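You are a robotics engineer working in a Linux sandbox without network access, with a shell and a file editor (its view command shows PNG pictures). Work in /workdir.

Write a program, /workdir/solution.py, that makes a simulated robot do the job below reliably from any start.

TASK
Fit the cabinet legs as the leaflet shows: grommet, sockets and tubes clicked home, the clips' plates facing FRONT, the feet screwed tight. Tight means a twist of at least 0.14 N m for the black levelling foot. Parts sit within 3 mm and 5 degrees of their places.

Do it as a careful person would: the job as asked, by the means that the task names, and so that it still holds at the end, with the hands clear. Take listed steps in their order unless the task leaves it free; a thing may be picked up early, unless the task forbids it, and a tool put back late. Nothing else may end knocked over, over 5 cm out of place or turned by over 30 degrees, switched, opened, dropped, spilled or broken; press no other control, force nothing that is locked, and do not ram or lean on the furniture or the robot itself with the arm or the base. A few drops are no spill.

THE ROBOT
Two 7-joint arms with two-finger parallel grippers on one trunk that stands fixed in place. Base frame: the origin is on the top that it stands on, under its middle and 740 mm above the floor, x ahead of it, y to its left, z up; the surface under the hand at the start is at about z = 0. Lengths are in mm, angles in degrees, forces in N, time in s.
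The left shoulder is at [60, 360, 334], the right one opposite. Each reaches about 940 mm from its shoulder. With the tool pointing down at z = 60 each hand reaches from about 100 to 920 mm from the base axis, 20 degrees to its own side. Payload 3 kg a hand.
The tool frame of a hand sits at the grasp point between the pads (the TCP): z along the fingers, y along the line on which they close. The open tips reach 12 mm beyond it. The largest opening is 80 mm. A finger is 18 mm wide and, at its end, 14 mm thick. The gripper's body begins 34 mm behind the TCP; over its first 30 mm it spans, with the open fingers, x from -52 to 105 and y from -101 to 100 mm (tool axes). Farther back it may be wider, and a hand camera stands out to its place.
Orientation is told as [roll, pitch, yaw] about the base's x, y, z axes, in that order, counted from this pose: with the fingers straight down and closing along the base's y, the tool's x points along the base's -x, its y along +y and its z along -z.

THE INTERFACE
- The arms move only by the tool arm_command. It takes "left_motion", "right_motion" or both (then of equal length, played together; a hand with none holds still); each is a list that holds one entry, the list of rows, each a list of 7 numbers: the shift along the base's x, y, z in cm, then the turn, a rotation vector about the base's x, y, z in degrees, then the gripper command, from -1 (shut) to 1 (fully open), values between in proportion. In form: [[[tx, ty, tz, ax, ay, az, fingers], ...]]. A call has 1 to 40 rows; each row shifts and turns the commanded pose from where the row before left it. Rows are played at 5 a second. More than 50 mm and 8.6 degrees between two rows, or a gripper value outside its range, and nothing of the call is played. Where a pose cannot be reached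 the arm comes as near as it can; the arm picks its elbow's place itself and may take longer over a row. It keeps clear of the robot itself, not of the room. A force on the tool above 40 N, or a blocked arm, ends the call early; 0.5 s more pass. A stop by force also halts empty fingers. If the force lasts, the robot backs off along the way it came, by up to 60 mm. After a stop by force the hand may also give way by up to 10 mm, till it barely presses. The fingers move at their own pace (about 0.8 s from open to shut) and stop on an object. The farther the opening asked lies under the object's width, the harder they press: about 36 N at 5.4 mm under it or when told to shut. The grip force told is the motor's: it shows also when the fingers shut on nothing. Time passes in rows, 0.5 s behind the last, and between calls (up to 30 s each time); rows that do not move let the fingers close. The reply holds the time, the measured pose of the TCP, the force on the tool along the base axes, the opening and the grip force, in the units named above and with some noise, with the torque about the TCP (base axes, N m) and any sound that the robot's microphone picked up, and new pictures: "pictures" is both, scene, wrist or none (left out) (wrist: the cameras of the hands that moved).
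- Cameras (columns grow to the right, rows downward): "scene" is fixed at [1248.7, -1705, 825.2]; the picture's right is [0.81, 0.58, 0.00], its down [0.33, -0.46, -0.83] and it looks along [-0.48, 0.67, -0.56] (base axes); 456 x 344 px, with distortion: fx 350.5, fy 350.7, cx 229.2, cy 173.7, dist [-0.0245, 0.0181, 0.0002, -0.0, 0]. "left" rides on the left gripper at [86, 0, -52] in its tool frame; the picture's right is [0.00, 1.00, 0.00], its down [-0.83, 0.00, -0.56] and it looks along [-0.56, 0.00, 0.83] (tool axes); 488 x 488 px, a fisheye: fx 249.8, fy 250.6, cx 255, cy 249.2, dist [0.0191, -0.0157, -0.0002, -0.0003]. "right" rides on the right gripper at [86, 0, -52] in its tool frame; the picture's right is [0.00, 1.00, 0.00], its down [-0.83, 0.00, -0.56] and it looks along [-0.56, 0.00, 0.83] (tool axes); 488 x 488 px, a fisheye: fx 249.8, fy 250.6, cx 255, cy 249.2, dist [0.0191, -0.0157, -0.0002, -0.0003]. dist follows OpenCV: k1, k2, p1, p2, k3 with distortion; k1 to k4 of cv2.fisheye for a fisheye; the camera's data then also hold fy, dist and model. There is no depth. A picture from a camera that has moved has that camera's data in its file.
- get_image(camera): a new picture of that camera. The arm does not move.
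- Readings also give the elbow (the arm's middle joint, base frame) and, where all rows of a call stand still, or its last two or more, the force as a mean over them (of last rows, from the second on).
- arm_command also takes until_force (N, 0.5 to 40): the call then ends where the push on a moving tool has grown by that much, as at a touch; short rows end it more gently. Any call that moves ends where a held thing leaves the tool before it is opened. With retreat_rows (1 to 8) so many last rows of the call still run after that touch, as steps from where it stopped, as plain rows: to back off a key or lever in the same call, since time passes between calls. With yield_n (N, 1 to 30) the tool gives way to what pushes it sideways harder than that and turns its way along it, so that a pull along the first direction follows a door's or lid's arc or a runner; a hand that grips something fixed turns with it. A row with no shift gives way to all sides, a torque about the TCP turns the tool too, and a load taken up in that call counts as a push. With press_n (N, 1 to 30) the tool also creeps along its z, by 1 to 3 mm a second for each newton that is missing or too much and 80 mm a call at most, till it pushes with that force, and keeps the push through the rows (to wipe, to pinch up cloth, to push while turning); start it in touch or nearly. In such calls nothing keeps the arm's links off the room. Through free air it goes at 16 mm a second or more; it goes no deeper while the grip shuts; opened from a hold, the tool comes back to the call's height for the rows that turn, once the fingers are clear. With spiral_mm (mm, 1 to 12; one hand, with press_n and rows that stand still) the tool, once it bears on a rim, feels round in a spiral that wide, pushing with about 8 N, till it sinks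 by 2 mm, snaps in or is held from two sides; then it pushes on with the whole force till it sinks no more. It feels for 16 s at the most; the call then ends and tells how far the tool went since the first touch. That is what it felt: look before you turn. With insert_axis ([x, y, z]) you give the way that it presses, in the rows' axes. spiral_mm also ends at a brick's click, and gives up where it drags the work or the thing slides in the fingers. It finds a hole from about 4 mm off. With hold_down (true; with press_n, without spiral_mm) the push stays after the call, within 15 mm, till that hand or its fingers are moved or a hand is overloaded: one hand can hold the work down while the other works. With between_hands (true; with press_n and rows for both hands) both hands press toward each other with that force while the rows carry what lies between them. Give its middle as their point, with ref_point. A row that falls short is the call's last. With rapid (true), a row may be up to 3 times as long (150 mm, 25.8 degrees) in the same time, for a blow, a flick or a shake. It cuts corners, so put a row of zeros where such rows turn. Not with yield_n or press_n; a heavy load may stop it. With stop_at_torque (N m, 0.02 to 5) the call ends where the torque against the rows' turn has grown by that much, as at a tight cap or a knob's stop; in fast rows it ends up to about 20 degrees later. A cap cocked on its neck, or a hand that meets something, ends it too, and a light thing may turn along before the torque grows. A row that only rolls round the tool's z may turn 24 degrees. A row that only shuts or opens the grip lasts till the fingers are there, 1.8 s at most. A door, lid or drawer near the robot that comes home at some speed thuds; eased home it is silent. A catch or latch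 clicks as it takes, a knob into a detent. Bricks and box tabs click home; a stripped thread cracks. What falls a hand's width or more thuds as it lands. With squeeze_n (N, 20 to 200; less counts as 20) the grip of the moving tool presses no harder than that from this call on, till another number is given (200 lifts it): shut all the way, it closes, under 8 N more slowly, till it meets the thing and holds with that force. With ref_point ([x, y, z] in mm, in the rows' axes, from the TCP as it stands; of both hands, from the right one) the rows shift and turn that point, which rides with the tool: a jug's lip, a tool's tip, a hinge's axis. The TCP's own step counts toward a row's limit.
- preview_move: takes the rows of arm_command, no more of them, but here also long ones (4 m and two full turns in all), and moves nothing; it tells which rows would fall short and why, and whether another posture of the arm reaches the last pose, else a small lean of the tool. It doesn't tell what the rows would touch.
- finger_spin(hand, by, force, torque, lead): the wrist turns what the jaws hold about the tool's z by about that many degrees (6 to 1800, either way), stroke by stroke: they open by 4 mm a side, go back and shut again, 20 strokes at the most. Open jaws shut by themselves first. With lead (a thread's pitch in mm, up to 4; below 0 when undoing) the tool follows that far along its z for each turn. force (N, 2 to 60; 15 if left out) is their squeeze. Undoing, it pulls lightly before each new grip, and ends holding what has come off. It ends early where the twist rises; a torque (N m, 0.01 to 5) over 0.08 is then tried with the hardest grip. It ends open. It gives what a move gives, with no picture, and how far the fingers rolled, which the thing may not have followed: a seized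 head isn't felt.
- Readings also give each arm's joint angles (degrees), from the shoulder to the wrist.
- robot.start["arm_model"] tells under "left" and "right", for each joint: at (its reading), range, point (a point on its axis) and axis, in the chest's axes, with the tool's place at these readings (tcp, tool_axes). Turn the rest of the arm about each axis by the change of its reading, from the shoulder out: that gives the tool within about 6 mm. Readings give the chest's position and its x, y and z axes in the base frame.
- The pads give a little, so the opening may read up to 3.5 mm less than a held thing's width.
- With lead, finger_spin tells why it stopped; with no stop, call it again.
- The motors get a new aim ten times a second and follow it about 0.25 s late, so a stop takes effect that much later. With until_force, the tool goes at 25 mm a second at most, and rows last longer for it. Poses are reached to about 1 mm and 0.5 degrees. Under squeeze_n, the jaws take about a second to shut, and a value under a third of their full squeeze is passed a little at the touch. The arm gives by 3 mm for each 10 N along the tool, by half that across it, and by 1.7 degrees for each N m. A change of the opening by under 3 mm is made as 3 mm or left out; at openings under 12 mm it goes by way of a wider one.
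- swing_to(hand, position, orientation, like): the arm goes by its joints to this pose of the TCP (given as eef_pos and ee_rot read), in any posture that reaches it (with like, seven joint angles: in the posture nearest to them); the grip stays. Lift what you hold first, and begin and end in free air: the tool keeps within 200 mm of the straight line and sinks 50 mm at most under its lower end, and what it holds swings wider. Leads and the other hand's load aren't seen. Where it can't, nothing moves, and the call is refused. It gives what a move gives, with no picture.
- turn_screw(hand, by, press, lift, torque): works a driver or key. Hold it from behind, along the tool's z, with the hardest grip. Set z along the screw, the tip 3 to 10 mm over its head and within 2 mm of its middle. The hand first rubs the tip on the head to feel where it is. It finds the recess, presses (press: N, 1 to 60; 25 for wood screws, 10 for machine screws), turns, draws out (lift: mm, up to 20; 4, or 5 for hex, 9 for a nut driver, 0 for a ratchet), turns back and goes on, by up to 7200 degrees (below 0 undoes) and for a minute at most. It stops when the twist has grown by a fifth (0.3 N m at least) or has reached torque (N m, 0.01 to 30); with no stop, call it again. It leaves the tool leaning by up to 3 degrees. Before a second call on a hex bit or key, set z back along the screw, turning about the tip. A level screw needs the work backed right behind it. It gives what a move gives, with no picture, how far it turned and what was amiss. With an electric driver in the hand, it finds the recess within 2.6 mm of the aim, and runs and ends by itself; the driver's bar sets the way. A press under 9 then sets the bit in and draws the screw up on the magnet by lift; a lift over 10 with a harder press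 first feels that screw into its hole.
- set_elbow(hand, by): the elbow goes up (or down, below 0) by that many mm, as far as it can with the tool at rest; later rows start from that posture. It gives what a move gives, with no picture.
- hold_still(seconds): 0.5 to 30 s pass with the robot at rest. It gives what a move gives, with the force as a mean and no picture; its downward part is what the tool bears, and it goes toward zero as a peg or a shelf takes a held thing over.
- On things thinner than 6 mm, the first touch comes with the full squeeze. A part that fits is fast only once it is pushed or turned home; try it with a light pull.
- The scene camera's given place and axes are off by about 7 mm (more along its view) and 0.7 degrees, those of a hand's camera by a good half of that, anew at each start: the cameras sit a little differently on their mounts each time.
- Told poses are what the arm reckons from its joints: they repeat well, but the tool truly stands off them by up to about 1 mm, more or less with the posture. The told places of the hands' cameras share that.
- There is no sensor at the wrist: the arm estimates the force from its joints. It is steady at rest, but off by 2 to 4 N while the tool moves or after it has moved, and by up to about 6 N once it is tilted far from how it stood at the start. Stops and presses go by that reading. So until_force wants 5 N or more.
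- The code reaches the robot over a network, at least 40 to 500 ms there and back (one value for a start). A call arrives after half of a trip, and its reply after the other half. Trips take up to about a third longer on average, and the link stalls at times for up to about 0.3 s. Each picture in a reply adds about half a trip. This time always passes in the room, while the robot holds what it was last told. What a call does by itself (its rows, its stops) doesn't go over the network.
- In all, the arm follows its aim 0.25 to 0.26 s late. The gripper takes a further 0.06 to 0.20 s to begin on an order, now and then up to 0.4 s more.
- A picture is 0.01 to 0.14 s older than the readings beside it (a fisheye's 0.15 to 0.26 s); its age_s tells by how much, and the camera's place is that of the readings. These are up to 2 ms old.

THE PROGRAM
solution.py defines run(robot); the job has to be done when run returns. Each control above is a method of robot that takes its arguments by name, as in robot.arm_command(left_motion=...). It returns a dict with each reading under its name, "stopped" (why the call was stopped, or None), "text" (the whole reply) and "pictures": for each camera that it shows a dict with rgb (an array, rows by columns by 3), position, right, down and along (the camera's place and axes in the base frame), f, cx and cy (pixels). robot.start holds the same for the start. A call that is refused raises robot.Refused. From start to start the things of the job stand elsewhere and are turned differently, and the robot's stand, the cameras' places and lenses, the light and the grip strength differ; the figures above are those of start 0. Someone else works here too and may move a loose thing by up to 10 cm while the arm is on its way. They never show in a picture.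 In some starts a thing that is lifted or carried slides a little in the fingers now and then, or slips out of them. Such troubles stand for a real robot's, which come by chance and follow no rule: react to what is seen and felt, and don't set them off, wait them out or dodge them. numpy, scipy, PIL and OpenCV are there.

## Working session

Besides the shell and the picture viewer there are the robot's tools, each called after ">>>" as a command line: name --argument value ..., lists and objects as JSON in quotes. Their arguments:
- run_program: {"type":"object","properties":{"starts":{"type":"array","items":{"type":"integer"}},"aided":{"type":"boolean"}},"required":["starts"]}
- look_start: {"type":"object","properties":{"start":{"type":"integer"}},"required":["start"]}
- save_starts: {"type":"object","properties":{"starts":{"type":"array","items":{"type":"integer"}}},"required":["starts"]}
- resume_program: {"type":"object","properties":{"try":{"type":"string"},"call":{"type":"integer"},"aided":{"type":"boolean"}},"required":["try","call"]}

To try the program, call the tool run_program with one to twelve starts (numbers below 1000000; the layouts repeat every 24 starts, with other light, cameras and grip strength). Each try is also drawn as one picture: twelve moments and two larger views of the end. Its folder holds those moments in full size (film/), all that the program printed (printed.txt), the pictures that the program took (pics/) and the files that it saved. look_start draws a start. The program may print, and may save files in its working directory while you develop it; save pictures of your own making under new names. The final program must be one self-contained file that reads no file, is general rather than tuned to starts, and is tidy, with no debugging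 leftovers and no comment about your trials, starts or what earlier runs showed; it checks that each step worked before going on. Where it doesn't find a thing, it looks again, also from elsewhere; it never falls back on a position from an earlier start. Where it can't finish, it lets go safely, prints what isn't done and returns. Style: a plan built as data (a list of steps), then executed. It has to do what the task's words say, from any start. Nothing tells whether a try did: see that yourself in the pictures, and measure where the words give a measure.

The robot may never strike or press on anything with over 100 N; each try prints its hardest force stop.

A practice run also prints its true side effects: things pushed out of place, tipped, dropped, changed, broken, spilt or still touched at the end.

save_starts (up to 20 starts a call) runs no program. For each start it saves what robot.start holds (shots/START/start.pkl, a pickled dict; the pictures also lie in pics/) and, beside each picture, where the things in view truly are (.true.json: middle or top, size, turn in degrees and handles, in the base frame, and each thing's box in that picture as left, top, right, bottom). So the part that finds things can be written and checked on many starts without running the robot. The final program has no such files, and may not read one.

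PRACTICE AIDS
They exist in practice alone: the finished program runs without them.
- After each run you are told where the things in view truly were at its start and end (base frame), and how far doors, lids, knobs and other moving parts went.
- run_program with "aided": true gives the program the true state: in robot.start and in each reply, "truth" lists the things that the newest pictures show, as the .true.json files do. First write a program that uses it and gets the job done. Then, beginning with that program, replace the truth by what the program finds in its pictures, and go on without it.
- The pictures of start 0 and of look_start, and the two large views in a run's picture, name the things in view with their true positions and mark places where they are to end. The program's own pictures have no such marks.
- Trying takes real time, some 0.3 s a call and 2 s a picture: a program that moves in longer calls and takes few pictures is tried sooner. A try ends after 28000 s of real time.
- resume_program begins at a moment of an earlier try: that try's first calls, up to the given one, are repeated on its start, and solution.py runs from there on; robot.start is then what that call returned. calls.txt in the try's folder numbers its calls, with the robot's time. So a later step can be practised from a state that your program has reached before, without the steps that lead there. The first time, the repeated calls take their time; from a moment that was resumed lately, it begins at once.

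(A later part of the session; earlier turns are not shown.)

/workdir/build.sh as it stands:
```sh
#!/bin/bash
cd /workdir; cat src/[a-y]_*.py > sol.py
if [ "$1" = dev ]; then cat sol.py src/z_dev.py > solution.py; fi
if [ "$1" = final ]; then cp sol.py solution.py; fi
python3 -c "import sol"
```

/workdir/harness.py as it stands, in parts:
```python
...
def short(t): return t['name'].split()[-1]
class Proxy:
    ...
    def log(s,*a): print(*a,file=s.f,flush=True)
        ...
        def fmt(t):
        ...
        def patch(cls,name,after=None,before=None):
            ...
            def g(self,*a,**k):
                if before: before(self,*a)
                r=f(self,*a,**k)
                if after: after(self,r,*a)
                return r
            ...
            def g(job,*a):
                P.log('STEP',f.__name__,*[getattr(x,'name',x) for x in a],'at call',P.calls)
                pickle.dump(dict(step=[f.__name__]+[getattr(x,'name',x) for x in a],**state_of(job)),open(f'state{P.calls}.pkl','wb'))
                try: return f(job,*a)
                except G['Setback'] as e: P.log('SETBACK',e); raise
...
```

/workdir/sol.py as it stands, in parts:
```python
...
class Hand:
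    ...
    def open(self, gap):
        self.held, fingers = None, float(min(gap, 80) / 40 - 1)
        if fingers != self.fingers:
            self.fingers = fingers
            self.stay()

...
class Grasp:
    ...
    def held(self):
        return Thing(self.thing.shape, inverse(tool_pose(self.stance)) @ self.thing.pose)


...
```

```bash
cd /workdir && sed -n 1,290p src/g_job.py
```

```text
# ---------------------------------------------------------------------------- taking parts

@dataclass
class Grasp:
    """A way to take a thing, and the tilt in which it is then set down (None: it goes to its place)."""
    hand: Hand
    thing: Thing
    stance: np.ndarray
    width: float
    merit: float = 0.0
    opening: float = 80.0
    release: float | None = None

    @property
    def held(self):
        return Thing(self.thing.shape, inverse(tool_pose(self.stance)) @ self.thing.pose)


class Handling(Scene):
    """Gets parts into a hand, the right way up."""

    def refind(self, thing, views, reach, freedom, also=()):
        """Fits a thing anew in the views, within reach of where it was."""
        others = [other for other in self.things if other.shape is not thing.shape or not overlap(other, thing)]
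        others += also
        return refine(best_offset(thing, views, square_grid(reach, 1.0), others), views, freedom, others)

    def lose(self, thing):
        self.loose.remove(thing)
        raise Lost(f"a {thing.shape.name} is not where it was", thing.shape, thing.middle)

    def inspect(self, thing):
        """Looks closely at a thing that does not stand: at both its ends and from its sides."""
        hand, heading = self.nearest_hand(thing.middle), bearing(thing.pose[:3, 2])
        outward = turn(heading)[:, 0] * (thing.shape.height / 2 + 10)
        for distance, pitch, aside in ((120, -20, 0), (150, -30, 30), (150, -30, -30)):
            views = self.views_from(hand, [
                viewpoint(thing.middle + end * outward, distance + 40 * (end == 0),
                          hand.nearest_yaw(thing.middle, heading + yaw + aside), pitch)
                for end, yaw in ((-1, 0), (0, 90), (1, 180), (0, 270))])
            if len(views) < 2:
                continue
            seen = self.refind(thing, views, 14, (3, 3, 3, 8, 8, 8))
            seen = self.refind(seen, views, 2, (3, 3, 3, 8, 8, 8))
            if seen.support < SEEN:
                self.lose(thing)
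            evidence = open_end_evidence(seen, views, self.things) if thing.shape is TUBE else 1.0
            thing.pose = rested(seen if evidence >= 0 else flipped(seen), self.panel).pose
            if abs(evidence) > 0.25:
                return

    def measure_hold(self, hand, view):
        """Fits the part in the fingers anew, in case it sits off or has slid."""
        expected, axes = hand.carried(), view.tool[:3, :3]
        spin = 3 if expected.shape is CLIP else 0
        seen = refine(expected, [view], (2, 0.5, 0.4, 0.1, 0.15, spin), axes=axes, windows=(6, 4, 3, 2, 2, 1.5))
        shifts = square_grid(12, 1.0)[:, (0, 2, 1)] @ axes.T
        starts = [best_offset(Thing(expected.shape, view.tool @ pose(rotation=turn(0, lean)) @ hand.held.pose),
                              [view], shifts) for lean in range(-24, 25, 4)]
        slid = max((refine(start, [view], (3, 0.5, 3, 0.1, 4, spin), axes=axes)
                    for start in sorted(starts, key=lambda start: -start.support)[:4] + [seen]),
                   key=lambda thing: thing.support)
        if slid.support > seen.support + 0.08:
            seen = slid
        if seen.support > 0.25:
            hand.held = Thing(seen.shape, inverse(view.tool) @ seen.pose, seen.support)

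    def grasps(self, hand, thing):
        """All the ways in which a hand might close on a thing."""
        tilt, grips = tilt_of(thing.pose), FITS[thing.shape].grips
        centre, width = apply(thing.pose, grips[0][0] * UP), grips[0][1]
        if thing.shape is CLIP:
            heading = bearing(thing.pose[:3, 0])
            for yaw in (0, 180, -20, 20, 160, 200):
                yield Grasp(hand, thing, stance_at(centre, heading + yaw), width, -abs(wrap(2 * yaw)) / 20)
            for yaw in (-90, 90):
                yield Grasp(hand, thing, stance_at(centre + 6.1 * thing.pose[:3, 0], heading + yaw), 57.7, -1)
        elif tilt < 10:
            for yaw in hand.yaws(centre):
                yield Grasp(hand, thing, stance_at(centre, yaw), width)
        else:
            yaws = bearing(thing.pose[:3, 2]) + np.arange(0, 360, 180 if tilt < 170 else 30)
            for (grip, width), yaw, pitch in itertools.product(grips, yaws, range(-30, 61, 5)):
                centre = apply(thing.pose, min(grip, thing.shape.height - 6) * UP)
                centre[2] = max(centre[2] + 1, ground(self.panel, centre) + 18)
                yield Grasp(hand, thing, stance_at(centre, yaw, pitch), width)

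    def placings(self, hand, held, place):
        """The stances in which a hand has a part, held like this, home in a place."""
        target = seated(hand.panel, held.shape, place).pose
        if held.shape is CLIP:
            target = target @ pose(rotation=turn(PLATE_LEAD))
        stance = hand.equivalent(stance_of(target @ inverse(held.pose), 0))
        spins = (0,) if held.shape is CLIP else hand.yaws(target[:3, 3]) - stance[3]
        stances = [stance_of(target @ pose(rotation=turn(spin)) @ inverse(held.pose), stance[3] + spin)
                   for spin in spins]
        return [stance for stance in stances if hand.strain(stance) < np.inf]

    def way_on(self, grasp, place):
        """The trouble of going on from a grasp, and the tilt in which to set the part down, if at all."""
        held, tilt = grasp.held, tilt_of(grasp.thing.pose)
        lean, fit = abs(lean_of(held.pose)), FITS[held.shape]
        high = inverse(held.pose)[2, 3] > fit.grips[0][0] - 10
        if high and lean < (18 if held.shape is FOOT else 10):
            stances = self.placings(grasp.hand, held, place)
            if stances:
                return min(map(grasp.hand.strain, stances)) + lean / 2, None
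        ways = [(np.inf, None)]
        for release in fit.releases:
            stance = resting_stance(held, (0, 0, 0), 0, release)
            clearance = apply(tool_pose(stance), BODY_POINTS)[:, 2].min()
            if release < tilt + 10 and abs(stance[4]) < 79 and clearance > -12:
                stays_fallen = release > max(0, tilt - 20)
                ways.append((15 + 10 * (tilt > 10) + release / 5 + 15 * stays_fallen
                             + max(0, 10 - clearance) / 2 + abs(stance[4]) / 20, release))
        return min(ways, key=lambda way: way[0])

    def best_grasp(self, things, place):
        """The grasp with the most room and the least trouble."""
        options = []
        for thing, hand in itertools.product(things, self.hands):
            obstacles, skin = self.obstacles(but=thing), thing.skin
            across = abs(apply(inverse(self.panel), thing.middle)[1])
            for grasp in self.grasps(hand, thing):
                grasp.stance = hand.equivalent(grasp.stance)
                strain = hand.strain(grasp.stance)
                if strain == np.inf or self.room(grasp.stance, grasp.width + 4, skin) < 1:
                    continue
                trouble, grasp.release = self.way_on(grasp, place)
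                if trouble < np.inf:
                    room, grasp.opening = max((min(self.column_room(grasp.stance, gap, obstacles), cap), gap)
                                              for gap, cap in ((min(80, grasp.width + 22), 16), (grasp.width + 10, 7)))
                    grasp.merit += (room - 8 * max(0, 5 - room) - strain - trouble
                                    - across / 60 - 2 * (hand is not self.busy))
                    options.append(grasp)
        if not options:
            raise Setback(f"no {things[0].shape.name} is within reach")
        return max(options, key=lambda grasp: grasp.merit)

    def pick(self, grasp):
        """Looks at the thing once more from just above it, closes on it and checks the grip."""
        hand, thing, planned = grasp.hand, grasp.thing, grasp.held.pose
        turning = 5 if thing.shape is CLIP or tilt_of(thing.pose) > 10 else 0
        self.travel(hand, raised(grasp.stance, thing.skin[:, 2].max() + 36 - grasp.stance[2]))
        hand.open(grasp.opening)
        views = [hand.look()]
        seen = self.refind(thing, views, 6, (3, 3, 0.2, 0, 0, turning))
        if seen.support < SEEN:
            self.lose(thing)
        thing.pose = seen.pose
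        if thing.shape is TUBE and open_end_evidence(thing, views, self.things) < -0.3:
            thing.pose = flipped(thing).pose
            raise Setback("a tube is the other way round")
        stance = stance_of(thing.pose @ inverse(planned), grasp.stance[3])
        hand.glide(raised(stance, hand.stance[2] - stance[2] - 8))
        if hand.feel_down(stance) and hand.stance[2] > stance[2] + 3:
            self.lose(thing)
        hand.shut()
        if abs(hand.gap - grasp.width) > 3.5:
            self.lose(thing)
        self.loose.remove(thing)
        hold = inverse(hand.tool) @ thing.pose
        hold[1, 3] = planned[1, 3]
        hand.held = Thing(thing.shape, hold)
        hand.glide(raised(hand.stance, 14), 6)

    def set_down(self, hand, tilt):
        """Puts the part in the hand on a free spot of the panel, where both hands can take it."""
        obstacles, options = self.obstacles(), []
        for x, y in itertools.product((-20, 20, 60, 100), (-80, -40, 0, 40, 80)):
            spot = apply(hand.panel, (x, y, 0))
            for yaw in hand.yaws(spot):
                stance = resting_stance(hand.held, spot, yaw, tilt)
                if hand.strain(stance) < np.inf:
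                    free = -hand.carried(stance).depth(obstacles).max()
                    room = min(self.column_room(stance, 80, obstacles), free - 15, 25)
                    crosswise = abs(np.sin(np.radians(yaw))) * (tilt > 0)
                    options.append((room - 2 * hand.strain(stance) - np.hypot(x - 20, y) / 30 - 10 * crosswise,
                                    spot, stance))
        if not options:
            raise Setback(f"there is nowhere to set the {hand.held.shape.name} down")
        _, spot, stance = max(options, key=lambda option: option[0])
        self.travel(hand, raised(stance, 30))
        self.measure_hold(hand, hand.look())
        stance = resting_stance(hand.held, spot, stance[3], tilt)
        lowest = raised(stance, max(-4, 2 - self.room(stance, 80, np.empty((0, 3)))))
        hand.glide(raised(lowest, 16))
        hand.feel_down(lowest, 5)
        thing = rested(hand.carried(), self.panel)
        hand.open(hand.gap + 20)
        hand.glide(raised(hand.stance, thing.skin[:, 2].max() + 30 - hand.stance[2]), 12)
        if tilt in thing.shape.usual_tilts:
            self.loose.append(thing)
        else:
            self.seek(thing.shape, thing.middle)

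    def fetch(self, shape, place):
        """Gets a part of this shape, upright, into a hand that can take it to the place."""
        hand = self.busy
        for _ in range(6):
            if hand.held:
                return hand
            if not any(thing.shape is shape for thing in self.loose):
                self.seek(shape)
            things = [thing for thing in self.loose if thing.shape is shape]
            if not things:
                raise Setback(f"no {shape.name} is to be seen")
            grasp = self.best_grasp(things, place)
            if tilt_of(grasp.thing.pose) > 10:
                self.inspect(grasp.thing)
                grasp = self.best_grasp([grasp.thing], place)
            hand = grasp.hand
            self.pick(grasp)
            if grasp.release is not None:
                self.set_down(hand, grasp.release)
        raise Setback(f"no {shape.name} comes to hand")


# ---------------------------------------------------------------------------- fitting parts

# A leg turns in its hole once the twist on its foot is more than friction holds. Pressing the foot
# down raises that twist, and a clip's plate is set this far ahead, to be drawn square at the last.
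PLATE_LEAD = 2.8


class Job(Handling):
    """The steps of the plan. Each may be called again after a setback."""

    def __init__(self, robot):
        super().__init__(robot)
        self.thread_start, self.turned, self.press = {}, {}, 25.0

    def find_panel(self):
        for hand in self.hands:
            self.locate_panel(hand)

    def find_parts(self):
        for side in ("left", "right"):
            self.survey(apply(self.panel, AREAS[side]))
        for shape in STOCK:
            self.seek(shape)

    def click_in(self, shape, place):
        hand = self.fetch(shape, place)
        self.enter(hand, place)
        for force in (22, 27, 30):
            if not hand.clicked:
                hand.stay(12, press_n=force)
        hand.ease()
        if not hand.clicked:
            raise Setback(f"the {shape.name} does not click")
        self.let_go(hand, shape, place)

    def slip_on(self, shape, place):
        if (shape, place) not in self.fitted:
            hand = self.fetch(shape, place)
            self.enter(hand, place)
            self.let_go(hand, shape, place)

    def face_front(self, shape, place):
        """Turns the leg by its tube till the clip's plate faces the front."""
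        hand, clip = self.busy, self.fitted[shape, place]
        grip = apply(seated(hand.panel, TUBE, place).pose, FITS[TUBE].grips[0][0] * UP)
        for _ in range(4):
            stance = stance_at(grip, hand.nearest_yaw(grip, 180 + bearing(clip.pose[:3, 0])))
            self.travel(hand, raised(stance, 40))
            hand.open(56)
            if abs(self.plate_facing(hand, place, reach=20) - PLATE_LEAD) < 1:
                return
            hand.glide(stance, 10)
            hand.shut()
            self.turn_leg(hand, place, PLATE_LEAD)
            hand.open(56)
        raise Setback("the clip's plate does not stay facing the front")

    def start_thread(self, shape, place):
        hand = self.fetch(shape, place)
        self.enter(hand, place)
        start = hand.carried().pose[:3, 3]
        expected = seated(hand.panel, shape, place).pose[2, 3] + THREAD_PITCH * THREAD_TURN / 360
        if abs(start[2] - expected) > 4:
            raise Setback("the foot does not meet its thread")
        self.thread_start[place], self.turned[place] = np.array([*start[:2], expected]), 0.0
        self.fitted[shape, place] = Thing(shape, pose(self.thread_start[place]))
        hand.open(66)

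    def run_down(self, shape, place):
        """Screws the foot nearly home under a light press, and looks that it has gone down."""
```

```bash
cd /workdir && sed -n 290,550p src/g_job.py
```

```text
        """Screws the foot nearly home under a light press, and looks that it has gone down."""
        hand = self.busy
        while self.turned[place] < THREAD_TURN - 75:
            stroke = min(205, THREAD_TURN - 70 - self.turned[place])
            self.regrip(hand, place, hand.easy_yaw(self.thread_start[place]) + stroke / 2)
            self.screw(hand, place, stroke, 7)
        hand.open(66)
        hand.glide(raised(hand.stance, 25))
        foot = self.fitted[shape, place]
        behind = (self.sight_in_place(foot, [hand.look()]).pose - foot.pose)[2, 3]
        if behind > 4:
            self.turned[place] -= min(self.turned[place], (behind - 1.5) / THREAD_PITCH * 360)
            raise Setback("the foot has not followed its thread")

    def tighten(self, shape, place):
        hand = self.busy
        if (CLIP, place) in self.fitted:
            self.tighten_by_eye(hand, place)
        else:
            self.tighten_by_feel(hand, place)
        self.let_go(hand, shape, place)

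    def clear_hands(self):
        for hand in sorted(self.hands, key=lambda hand: hand is not self.busy):
            self.park(hand)

    def enter(self, hand, place):
        """Lines the part in the hand up with its place by eye, and starts it there."""
        shape, obstacles = hand.held.shape, self.obstacles()
        fit = FITS[shape]
        over, stances = fit.entry - fit.seat, self.placings(hand, hand.held, place)
        if not stances:
            raise Setback(f"the {shape.name} cannot be brought to its place as it is held")
        stance = min(stances, key=lambda s: hand.strain(s) + abs(s[3] - hand.stance[3]) / 90
                     - min(10, self.room(raised(s, over), hand.gap, obstacles)))
        target = hand.carried(stance).pose
        self.travel(hand, raised(stance, over + 50))
        view = hand.look()
        self.measure_hold(hand, view)
        base = seated(hand.panel, fit.base, place) if fit.base else hole_at(hand.panel, place)
        wobble = 1.5 if fit.base is TUBE else 0
        seen = self.refind(base, [view], 3, (2, 2, 0.2, wobble, wobble, 0), [hand.carried()])
        if seen.support > 0.3:
            target = shifted(target, apply(seen.pose - base.pose, base.shape.height * UP) * (1, 1, 0))
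        home = stance_of(target @ inverse(hand.held.pose), stance[3])
        if shape is not CLIP:
            home = stance_of(target @ pose(rotation=turn(stance[3] - home[3])) @ inverse(hand.held.pose), stance[3])
        hand.glide(raised(home, over + 8), 15)
        hand.glide(raised(home, over + 5))
        hand.clicked = False
        lowest = raised(home, -1)
        lowest[2] = max(lowest[2], PANEL_TOP + fit.entry - 30.5)
        for radius in (3, 5, None):
            if not hand.feel_down(lowest) or hand.stance[2] < home[2] + over - 4:
                return
            if radius:
                hand.stay(2, press_n=9, spiral_mm=radius, insert_axis=[0, 0, -1])
                if hand.clicked:
                    return
                hand.ease()
        raise Setback(f"the {shape.name} does not go in")

    def sight_in_place(self, thing, views, turns=(0,)):
        """Fits a part that is in or on its place, however high it sits there."""
        others = [other for other in self.things if other.shape is not thing.shape or not overlap(other, thing)]
        offsets = (square_grid(2, 1.0)[:, None] + np.arange(-2, 22)[:, None] * UP).reshape(-1, 3)
        rough = max((best_offset(Thing(thing.shape, thing.pose @ pose(rotation=turn(yaw))), views, offsets, others)
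                     for yaw in turns), key=lambda rough: rough.support)
        return refine(rough, views, (1.5, 1.5, 3, 1, 1, 5 * (thing.shape is CLIP)), others)

    def look_round_place(self, hand, shape, place):
        home = seated(hand.panel, shape, place)
        views = self.views_around(hand, home.middle, 180)
        return self.sight_in_place(home, views, range(0, 360, 8) if shape is CLIP else (0,))

    def let_go(self, hand, shape, place):
        """Leaves the part in its place, and looks that it sits there."""
        def is_home(seen):
            return seen.support > SEEN and apart(seen.middle, home.middle) < 4 and seen.middle[2] < home.middle[2] + 2.5

        hand.open(hand.gap + 14)
        home = self.fitted[shape, place] = seated(hand.panel, shape, place)
        top = max(home.skin[:, 2].max(), PANEL_TOP + FITS[shape].entry)
        hand.glide(raised(hand.stance, top + 40 - hand.stance[2]), 12)
        if not is_home(self.sight_in_place(home, [hand.look()], range(-12, 13, 4) if shape is CLIP else (0,))):
            seen = self.look_round_place(hand, shape, place)
            if not is_home(seen):
                if shape is FOOT:
                    raise Setback("the foot is not home")
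                del self.fitted[shape, place]
                raise Lost(f"the {shape.name} does not sit in its place", shape, home.middle)
            if shape is CLIP:
                home.pose = seen.pose

    def plate_facing(self, hand, place, reach=0):
        """How far the clip's plate is turned from the front, as the hand's camera sees it."""
        clip, views = self.fitted[CLIP, place], [hand.look()]
        if reach:
            seen = self.sight_in_place(clip, views, range(-reach, reach + 1, 3))
        else:
            seen = refine(clip, views, (1.5, 1.5, 1, 0, 0, 5), self.things, windows=(6, 4, 3, 2, 2, 1.5))
        if seen.support < 0.3:
            raise Setback("the clip's plate is not to be seen")
        clip.pose = seen.pose
        return wrap(bearing(seen.pose[:3, 0]) - bearing(hand.panel[:3, 0]))

    def turn_leg(self, hand, place, facing):
        """Turns the leg that the hand grips, without pressing, till its clip's plate faces this way."""
        for _ in range(5):
            error = facing - self.plate_facing(hand, place, reach=9)
            by = hand.nearest_yaw(hand.stance[:3], hand.stance[3], error) - hand.stance[3]
            if abs(by) < 0.5:
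                return
            clip = self.fitted[CLIP, place]
            clip.pose = clip.pose @ pose(rotation=turn(hand.roll(by)))

    def regrip(self, hand, place, yaw):
        """Opens on the foot, turns back to a yaw and takes the foot again."""
        grip, width = FITS[FOOT].grips[0]
        stance = stance_at(self.fitted[FOOT, place].pose[:3, 3] + (grip - 1) * UP, yaw)
        hand.open(width + 12)
        if abs(hand.stance[4]) > 3 or hand.stance[2] > stance[2] + 10:
            hand.glide(stance_at(stance[:3] + (hand.stance[2] - stance[2]) * UP, hand.stance[3]))
        hand.roll(yaw - hand.stance[3])
        hand.glide(stance, 12)
        hand.shut()
        if abs(hand.gap - width) > 3.5:
            raise Setback("the fingers do not close on the foot")

    def screw(self, hand, place, by, press):
        """Turns the foot clockwise under a press; gives how far it went."""
        went = -hand.roll(-by, press_n=press)
        self.turned[place] += went
        sunk = min(self.turned[place], THREAD_TURN) / 360 * THREAD_PITCH
        self.fitted[FOOT, place].pose = pose(self.thread_start[place] - sunk * UP)
        return went

    def tighten_by_feel(self, hand, place):
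        """Screws on till the twist, taken as a mean over some steps, has risen well past the mark."""
        twists = []
        for _ in range(3):
            self.regrip(hand, place, hand.easy_yaw(self.thread_start[place]) + 100)
            hand.stay(4, press_n=self.press)
            for _ in range(28):
                self.screw(hand, place, 7, self.press)
                twists.append((self.turned[place], hand.twist))
                free = [twist for turned, twist in twists if turned < THREAD_TURN - 10] or [0.0]
                loaded = [twist for turned, twist in twists if turned > THREAD_TURN + 4][-12:]
                if len(loaded) >= 8 and np.mean(loaded) - np.mean(free) > 1.25 * TIGHT:
                    hand.ease()
                    return
                if len(loaded) == 12:
                    self.press = 30.0
            hand.ease()
        raise Setback("the foot does not come tight")

    def tighten_by_eye(self, hand, place):
        """Screws on in small steps, under the same press, till the leg begins to turn along."""
        centre = self.thread_start[place]
        self.regrip(hand, place, hand.nearest_yaw(centre, 180, 70))
        hand.stay(4, press_n=self.press)
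        if self.turned[place] < THREAD_TURN - 35:
            self.screw(hand, place, THREAD_TURN - 30 - self.turned[place], self.press)
        first = facing = self.plate_facing(hand, place, reach=9)
        while True:
            if hand.stance[3] < hand.nearest_yaw(centre, 180, -70):
                raise Setback("the foot is not tight yet")
            went = self.screw(hand, place, 2 if abs(self.turned[place] - THREAD_TURN - 5) < 13 else 4, self.press)
            before, facing = facing, self.plate_facing(hand, place)
            if before - facing > max(0.9, went / 2) and first - facing > 2:
                break
        hand.ease()
        if abs(self.plate_facing(hand, place)) > 3:
            self.regrip(hand, place, hand.stance[3])
            self.turn_leg(hand, place, 0)

    def recover(self, setback, shape=None, place=None):
        """Backs off after a setback, and finds out how things stand."""
        hand = self.busy
        if not hand.held:
            hand.open(max(hand.gap + 14, 66))
        hand.glide(raised(hand.stance, 30), 6)
        if hand.held or (shape, place) in self.fitted or shape is None:
            return
        where = setback.where if isinstance(setback, Lost) else hand.stance[:3]
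        if self.missing()[shape] and apart(where, hole_at(self.panel, place).middle) < 25:
            seen = self.look_round_place(hand, shape, place)
            if seen.support > 0.45 and shape is CLIP and seen.middle[2] < seated(self.panel, CLIP, place).middle[2] + 8:
                self.fitted[shape, place] = seen
                return
            if seen.support > 0.45:
                self.loose.append(seen)
                return
        self.survey(np.array([*where[:2], PANEL_TOP]), 150, 240, fallen=True)
        for missing in STOCK:
            self.seek(missing)

    def give_up(self):
        """Puts down what a hand still holds, and takes the hands away."""
        hand = self.busy
        with contextlib.suppress(Setback):
            if hand.held:
                hand.glide(raised(hand.stance, 30), 6)
                self.set_down(hand, 0 if abs(lean_of(hand.held.pose)) < 45 else FITS[hand.held.shape].releases[-1])
        with contextlib.suppress(Setback):
            hand.open(80)
            hand.glide(raised(hand.stance, 40), 10)
            self.clear_hands()


# ---------------------------------------------------------------------------- the plan

ATTEMPTS = 7
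PLAN = [
    (Job.find_panel,),
    (Job.find_parts,),
    (Job.click_in, GROMMET, "middle"),
    *[(Job.click_in, SOCKET, place) for place in ("left front", "left rear", "right front", "right rear")],
    *[(Job.click_in, TUBE, place) for place in ("right rear", "right front", "left front", "left rear")],
    *[(action, CLIP, place) for place in ("left front", "right front") for action in (Job.slip_on, Job.face_front)],
    *[(action, FOOT, place) for place in ("right rear", "left rear", "right front", "left front")
      for action in (Job.start_thread, Job.run_down, Job.tighten)],
    (Job.clear_hands,),
]


def describe(step):
    action, *arguments = step
    return ", ".join([action.__name__.replace("_", " "), *(getattr(item, "name", item) for item in arguments)])


def carry_out(job, step):
    """Tries a step, putting things right between the attempts; says whether it worked."""
    action, *arguments = step
    setback = None
    for _ in range(ATTEMPTS):
        try:
            if setback:
                job.recover(setback, *arguments)
            action(job, *arguments)
            return True
        except Setback as trouble:
            print(f"{describe(step)}: {trouble}")
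            setback = trouble
    return False


def run(robot):
    job = Job(robot)
    for index, step in enumerate(PLAN):
        if not carry_out(job, step):
            job.give_up()
            print("Not done:", "; ".join(map(describe, PLAN[index:])))
            return
    print("All four legs are fitted.")
```

```bash
cd /workdir && cat harness.py src/z_dev.py lg.sh; cat resume.json; ls runs; cat t_plan.py; cat lay.py
```

```text
import pickle, time, os, traceback, json
import numpy as np
np.set_printoptions(precision=1,suppress=True,linewidth=250)
def short(t): return t['name'].split()[-1]
class Proxy:
    def __init__(s,robot):
        s._r=robot; s.t0=time.time(); s.start=robot.start; s.Refused=robot.Refused; s.calls=0; s.n=0; s.last=robot.start; s.f=open('log.txt','w'); s.truth=None; s.G=None
        for t in [robot.start]: s.see(t)
    def log(s,*a): print(*a,file=s.f,flush=True)
    def see(s,r):
        if r.get('truth'): s.truth=r['truth']
    def near(s,p,rad=30,name=None):
        return [t for t in (s.truth or []) if 'centre' in t and np.hypot(t['centre'][0]-p[0],t['centre'][1]-p[1])<rad and (name is None or short(t)==name) and short(t) in('tube','foot','socket','clip','grommet')]
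    def get_image(s,camera):
        im=s._r.get_image(camera=camera); s.calls+=1; s.see(im)
        c=dict(im['pictures'][camera]); c['truth']=im.get('truth'); c['reading']={k:v for k,v in s.last.items() if k not in('pictures','truth','arm_model')}
        j=s.G.get('_job')
        if j:
            h=[h for h in j.hands if h.side==camera][0]; c['mount']=h.mount; c['panel']=h.panel; c['white']=h.white
            c['held']=h.held and (h.held.shape.name,h.held.pose); c['things']=[(t.shape.name,t.pose) for t in j.things]
        pickle.dump(c,open(f'p{s.n:02d}.pkl','wb')); s.log(f'  #{s.calls} pic {s.n}'); s.n+=1
        return im
    def __getattr__(s,name):
        fn=getattr(s._r,name)
        def call(**kw):
            r=fn(**kw); s.calls+=1; s.see(r)
            if 'left_eef_pos' not in r: return r
            s.last=r
            h=kw.get('hand') or ('left' if 'left_motion' in kw else 'right')
            o={k:v for k,v in kw.items() if 'motion' not in k and k!='hand'}
            extra=[l[:150] for l in r['text'].split('\n') if not l.startswith(('left_','right_','chest','time','truth','stop')) and 'allow a turn' not in l]
            T=[(short(t)[:2],*[round(x,1) for x in t['centre']],t['yaw'],t['tilt']) for t in s.near(r[h+'_eef_pos'],25)]
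            n=len(kw[h+'_motion'][0]) if h+'_motion' in kw else name
            s.log(f"  #{s.calls} t{r['time']:.0f}/{time.time()-s.t0:.0f} {h[0]} {n}{o or ''}",np.array(r[h+'_eef_pos']),np.array(r[h+'_ee_rot']),'F',np.array(r[h+'_contact_force']),'Mz',r[h+'_moment'][2],'gap',r[h+'_finger_gap'],'q',[round(a) for a in r[h+'_joint angles']],('STOP '+r['stopped'][:170]) if r['stopped'] else '',extra or '','T',T or '')
            return r
        return call
def state_of(j):
    return dict(loose=[(t.shape.name,t.pose) for t in j.loose],fitted={(k[0].name,k[1]):t.pose for k,t in j.fitted.items()},panel=j.panel,busy=j.busy and j.busy.side,
        hands={h.side:(h.mount,h.panel,h.white,h.fingers) for h in j.hands},arm_model=j.hands[0].robot.start['arm_model'])
def restore(j,S,G):
    SH={n.lower():G[n] for n in ('GROMMET','SOCKET','TUBE','CLIP','FOOT')}; T=G['Thing']
    j.loose=[T(SH[n],p) for n,p in S['loose']]; j.fitted={(SH[n],pl):T(SH[n],p) for (n,pl),p in S['fitted'].items()}; j.panel=S['panel']
    for h in j.hands:
        h.mount,h.panel,h.white,h.fingers=S['hands'][h.side]
        if h.side==S['busy']: j.busy=h
def wrap(G):
    orig=G['run']; Job=G['Job']
    def run(robot):
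        P=Proxy(robot); P.G=G; G['_P']=P
        def fmt(t):
            if t is None: return 'None'
            s=f"{t.shape.name} {t.middle} tilt {G['tilt_of'](t.pose):.1f} sup {t.support:.2f}"
            mid=t.middle+(t.pose[:3,0]*6.1 if t.shape.name=='clip' else 0)
            if t.shape.name=='clip': s+=f" yaw {G['bearing'](t.pose[:3,0]):.1f}"
            T=P.near(mid,40,t.shape.name)
            if T:
                u=min(T,key=lambda u:np.linalg.norm(mid-u['centre'])); s+=f" ERR {mid-u['centre']} ttilt {u['tilt']}"+(f" tyaw {u['yaw']-90}" if t.shape.name=='clip' else '')
            return s
        def patch(cls,name,after=None,before=None):
            if not hasattr(cls,name): return
            f=getattr(cls,name); f=getattr(f,'_orig',f)
            def g(self,*a,**k):
                if before: before(self,*a)
                r=f(self,*a,**k)
                if after: after(self,r,*a)
                return r
            g._orig=f; g.__name__=f.__name__; setattr(cls,name,g)
        patch(Job,'__init__',lambda j,r,*a:G.__setitem__('_job',j))
        patch(Job,'refind',lambda j,r,t,*a:P.log('REFIND',fmt(r),'moved',r.middle-t.middle))
        patch(Job,'measure_hold',lambda j,r,h,v:P.log('HOLD',fmt(h.carried()),'sup',round(h.held.support,2),'shift',h.held.middle-P.before),lambda j,h,v:setattr(P,'before',h.held.middle))
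        patch(Job,'survey',lambda j,r,c,*a:[P.log('SURVEY',c)]+[P.log('   found',fmt(t)) for t in j.loose if G['apart'](t.middle,c)<280])
        patch(Job,'inspect',lambda j,r,t:P.log('INSPECT',fmt(t),'heading',round(G['bearing'](t.pose[:3,2]))))
        patch(Job,'best_grasp',lambda j,g,*a:P.log('GRASP',g.hand.side,g.stance,'open',g.opening,'swing',round(g.swing),'merit',round(g.merit,1)))
        patch(Job,'locate_panel',lambda j,r,h:P.log('PANEL',h.side,h.panel[:3,3],round(G['bearing'](h.panel[:3,0]),2),'mount',h.mount[:3,3]))
        def step(f):
            def g(job,*a):
                P.log('STEP',f.__name__,*[getattr(x,'name',x) for x in a],'at call',P.calls)
                pickle.dump(dict(step=[f.__name__]+[getattr(x,'name',x) for x in a],**state_of(job)),open(f'state{P.calls}.pkl','wb'))
                try: return f(job,*a)
                except G['Setback'] as e: P.log('SETBACK',e); raise
            g.__name__=f.__name__; g.__doc__=f.__doc__; return g
        plan=list(G['PLAN']); todo=plan
        if 'arm_model' not in robot.start or robot.start['time']>1:
            R=json.load(open('/workdir/resume.json')); S=pickle.load(open(f"/workdir/runs/{R['run']}/state{R['call']}.pkl",'rb')); P.calls=R['call']
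            P.start=dict(pickle.load(open('/workdir/shots/0/start.pkl','rb')),**robot.start)
            if S.get('arm_model'): P.start['arm_model']=S['arm_model']
            names=[[s[0].__name__]+[getattr(x,'name',x) for x in s[1:]] for s in plan]
            todo=plan[names.index(S['step']):][:R.get('steps',99)]
            patch(Job,'__init__',lambda j,r,*a:(G.__setitem__('_job',j),restore(j,S,G)))
        if os.path.exists('/workdir/exp.py'):
            G['_todo']=todo; exec(open('/workdir/exp.py').read(),G); todo=G['_todo']
        G['PLAN'][:]=[(step(s[0]),*s[1:]) for s in todo]
        t=time.time()
        try: orig(P)
        except Exception: P.log('CRASH',traceback.format_exc()); print(traceback.format_exc()[-700:])
        finally: G['PLAN'][:]=plan
        P.log('END',P.calls,'calls',P.n,'pics',round(time.time()-t),'s real',round(time.process_time()),'cpu')
    return run


# ==== dev harness ====
import sys; sys.path.insert(0, '/workdir')
import harness
run = harness.wrap(globals())
#!/bin/bash
# usage: lg.sh run fromPattern count [width]
grep -m1 -A$3 -- "$2" runs/$1/log.txt | sed 's/ tilt / t/; s/ttilt/tt/; s/  */ /g; s/\[ /[/g; s/stopped in row/row/; s/the force on the tool changed.*T /force T /; s/ q \[[^]]*\]//; s/\.0\([,)]\)/\1/g; s/until_force/uf/' | cut -c1-${4:-190}
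{"run":"015_start1","call":302}
002_start1
004_start0
005_start0
006_start1
007_start2
008_start2
009_start2
010_start2
011_start2
012_start2
013_start1
013_start4
013_start6
013_start9
014_start2
015_start1
015_start2
015_start6
015_start9
016_start1
from lay import *
from multiprocessing import Pool
def one(a):
    s,seed=a; j=job_for(s,seed); out=[]; j.busy=j.hands[0]
    for shape,places in ((GROMMET,['middle']),(SOCKET,["left front", "left rear", "right front", "right rear"]),(TUBE,["right rear", "right front", "left front", "left rear"]),(CLIP,["left front", "right front"]),(FOOT,["right rear", "left rear", "right front", "left front"])):
        for pl in places:
            try: g=j.best_grasp([t for t in j.loose if t.shape is shape],pl)
            except Setback as e: out.append('NONE'); continue
            room=j.column_room(g.stance,g.opening,j.obstacles(but=g.thing))
            if g.release is not None or room<6 or g.stance[4]: out.append(f"{shape.name[0]}{g.hand.side[0]} p{g.stance[4]:.0f}>{g.release} g{inverse(g.held.pose)[2,3]:.0f} r{room:.0f}")
            j.loose.remove(g.thing); j.fitted[shape,pl]=seated(j.panel,shape,pl); j.busy=g.hand
    return f"{s}: "+' | '.join(out)
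if __name__=='__main__':
    t=time.time()
    with Pool(2) as p:
        for r in p.map(one,[(s,0) for s in range(24)]): print(r)
    print(time.time()-t)
from off import *
import truth as TR, types
def from_truth(t,flip=0):
    k=t['name'].split()[-1]
    if k not in SH: return None
    s=SH[k]; c=np.array(t['centre'],float)
    if t['tilt']<5: R=turn(t['yaw']-90 if k=='clip' else 0); c=c-(R[:,0]*6 if k=='clip' else 0)
    else: R=turn(t['yaw']+180*flip if k=='tube' else t['yaw']-90,t['tilt'])
    return Thing(s,pose(c-R@s.middle,R))
def job_for(s,seed=0):
    rng=np.random.default_rng(seed*100+s)
    rb=types.SimpleNamespace(start=pickle.load(open(f'shots/{s}/start.pkl','rb'))); rb.start.setdefault('stopped',None); rb.start.setdefault('text','')
    j=Job(rb); T=TR.things(s); p=(480,[t for t in T if 'panel' in t['name'] or 'board' in t['name']][0]['centre'][1])
    j.panel=pose((p[0],p[1],27))
    for h in j.hands: h.panel=j.panel
    j.loose=[x for x in (from_truth(t,rng.integers(2)) for t in T) if x]
    return j
if __name__=='__main__':
    ims=[]
    for s in range(24):
        j=job_for(s); im=np.full((400,400,3),255,'u1'); y0=j.panel[1,3]
        f=lambda p:np.stack([400-(p[...,1]-y0-180),780-p[...,0]-20],-1).astype(np.int32)
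        for q in f(apply(j.panel,j.FIXTURES)): cv2.circle(im,tuple(q),1,(180,180,180),-1)
        for t in j.loose: cv2.fillConvexPoly(im,cv2.convexHull(f(t.skin)),{TUBE:(0,0,200),FOOT:(200,0,0)}.get(t.shape,(0,150,0)) if tilt_of(t.pose)>5 else (90,90,90))
        cv2.putText(im,f'{s} y0={y0:.0f}',(5,25),0,0.9,(0,0,0),2); cv2.rectangle(im,(0,0),(399,399),(0,0,0),2); ims.append(cv2.resize(im,(250,250),interpolation=cv2.INTER_AREA))
    sheet(ims,6)
```

```bash
cd /workdir && python3 - <<'EOF'
s=open('harness.py').read()
s=s.replace("""hands={h.side:(h.mount,h.panel,h.white,h.fingers) for h in j.hands},""","""hands={h.side:(h.mount,h.panel,h.white,h.fingers) for h in j.hands},screws=(j.thread_start,j.turned,j.press),""")
s=s.replace("""    for h in j.hands:
        h.mount""","""    if 'screws' in S: j.thread_start,j.turned,j.press=S['screws']
    for h in j.hands:
        h.mount""")
s=s.replace("""'swing',round(g.swing),""","""'release',g.release,'grip',round(G['inverse'](g.held.pose)[2,3]),""")
s=s.replace("""        def step(f):""","""        patch(Job,'sight_in_place',lambda j,r,t,*a:P.log('SIGHT',fmt(r),'moved',r.middle-t.middle))
        patch(Job,'plate_facing',lambda j,r,h,p,*a:P.log('PLATE',round(r,1),'turned',round(j.turned.get(p,0),1),fmt(j.fitted[G['CLIP'],p])))
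        patch(Job,'tighten_by_feel',lambda j,r,h,p:P.log('FEEL done turned',round(j.turned[p]),'press',j.press))
        oe=G['open_end_evidence']
        def oe2(t,v,o):
            r=oe(t,v,o); P.log('   evid',round(r,2),len(v),fmt(t)); return r
        G['open_end_evidence']=oe2
        def step(f):""")
s=s.replace("""        P.log('END',""","""        P.log('FINAL',[(short(t)[:2],*[round(x,1) for x in t['centre']],t['yaw'],t['tilt']) for t in (P.truth or []) if 'centre' in t])
        P.log('END',""")
open('harness.py','w').write(s)
EOF
./build.sh dev; df -h /workdir | tail -1; du -sh runs
```

```text
/dev/vda        252G  2.2G   80G   3% /
683M	runs
```

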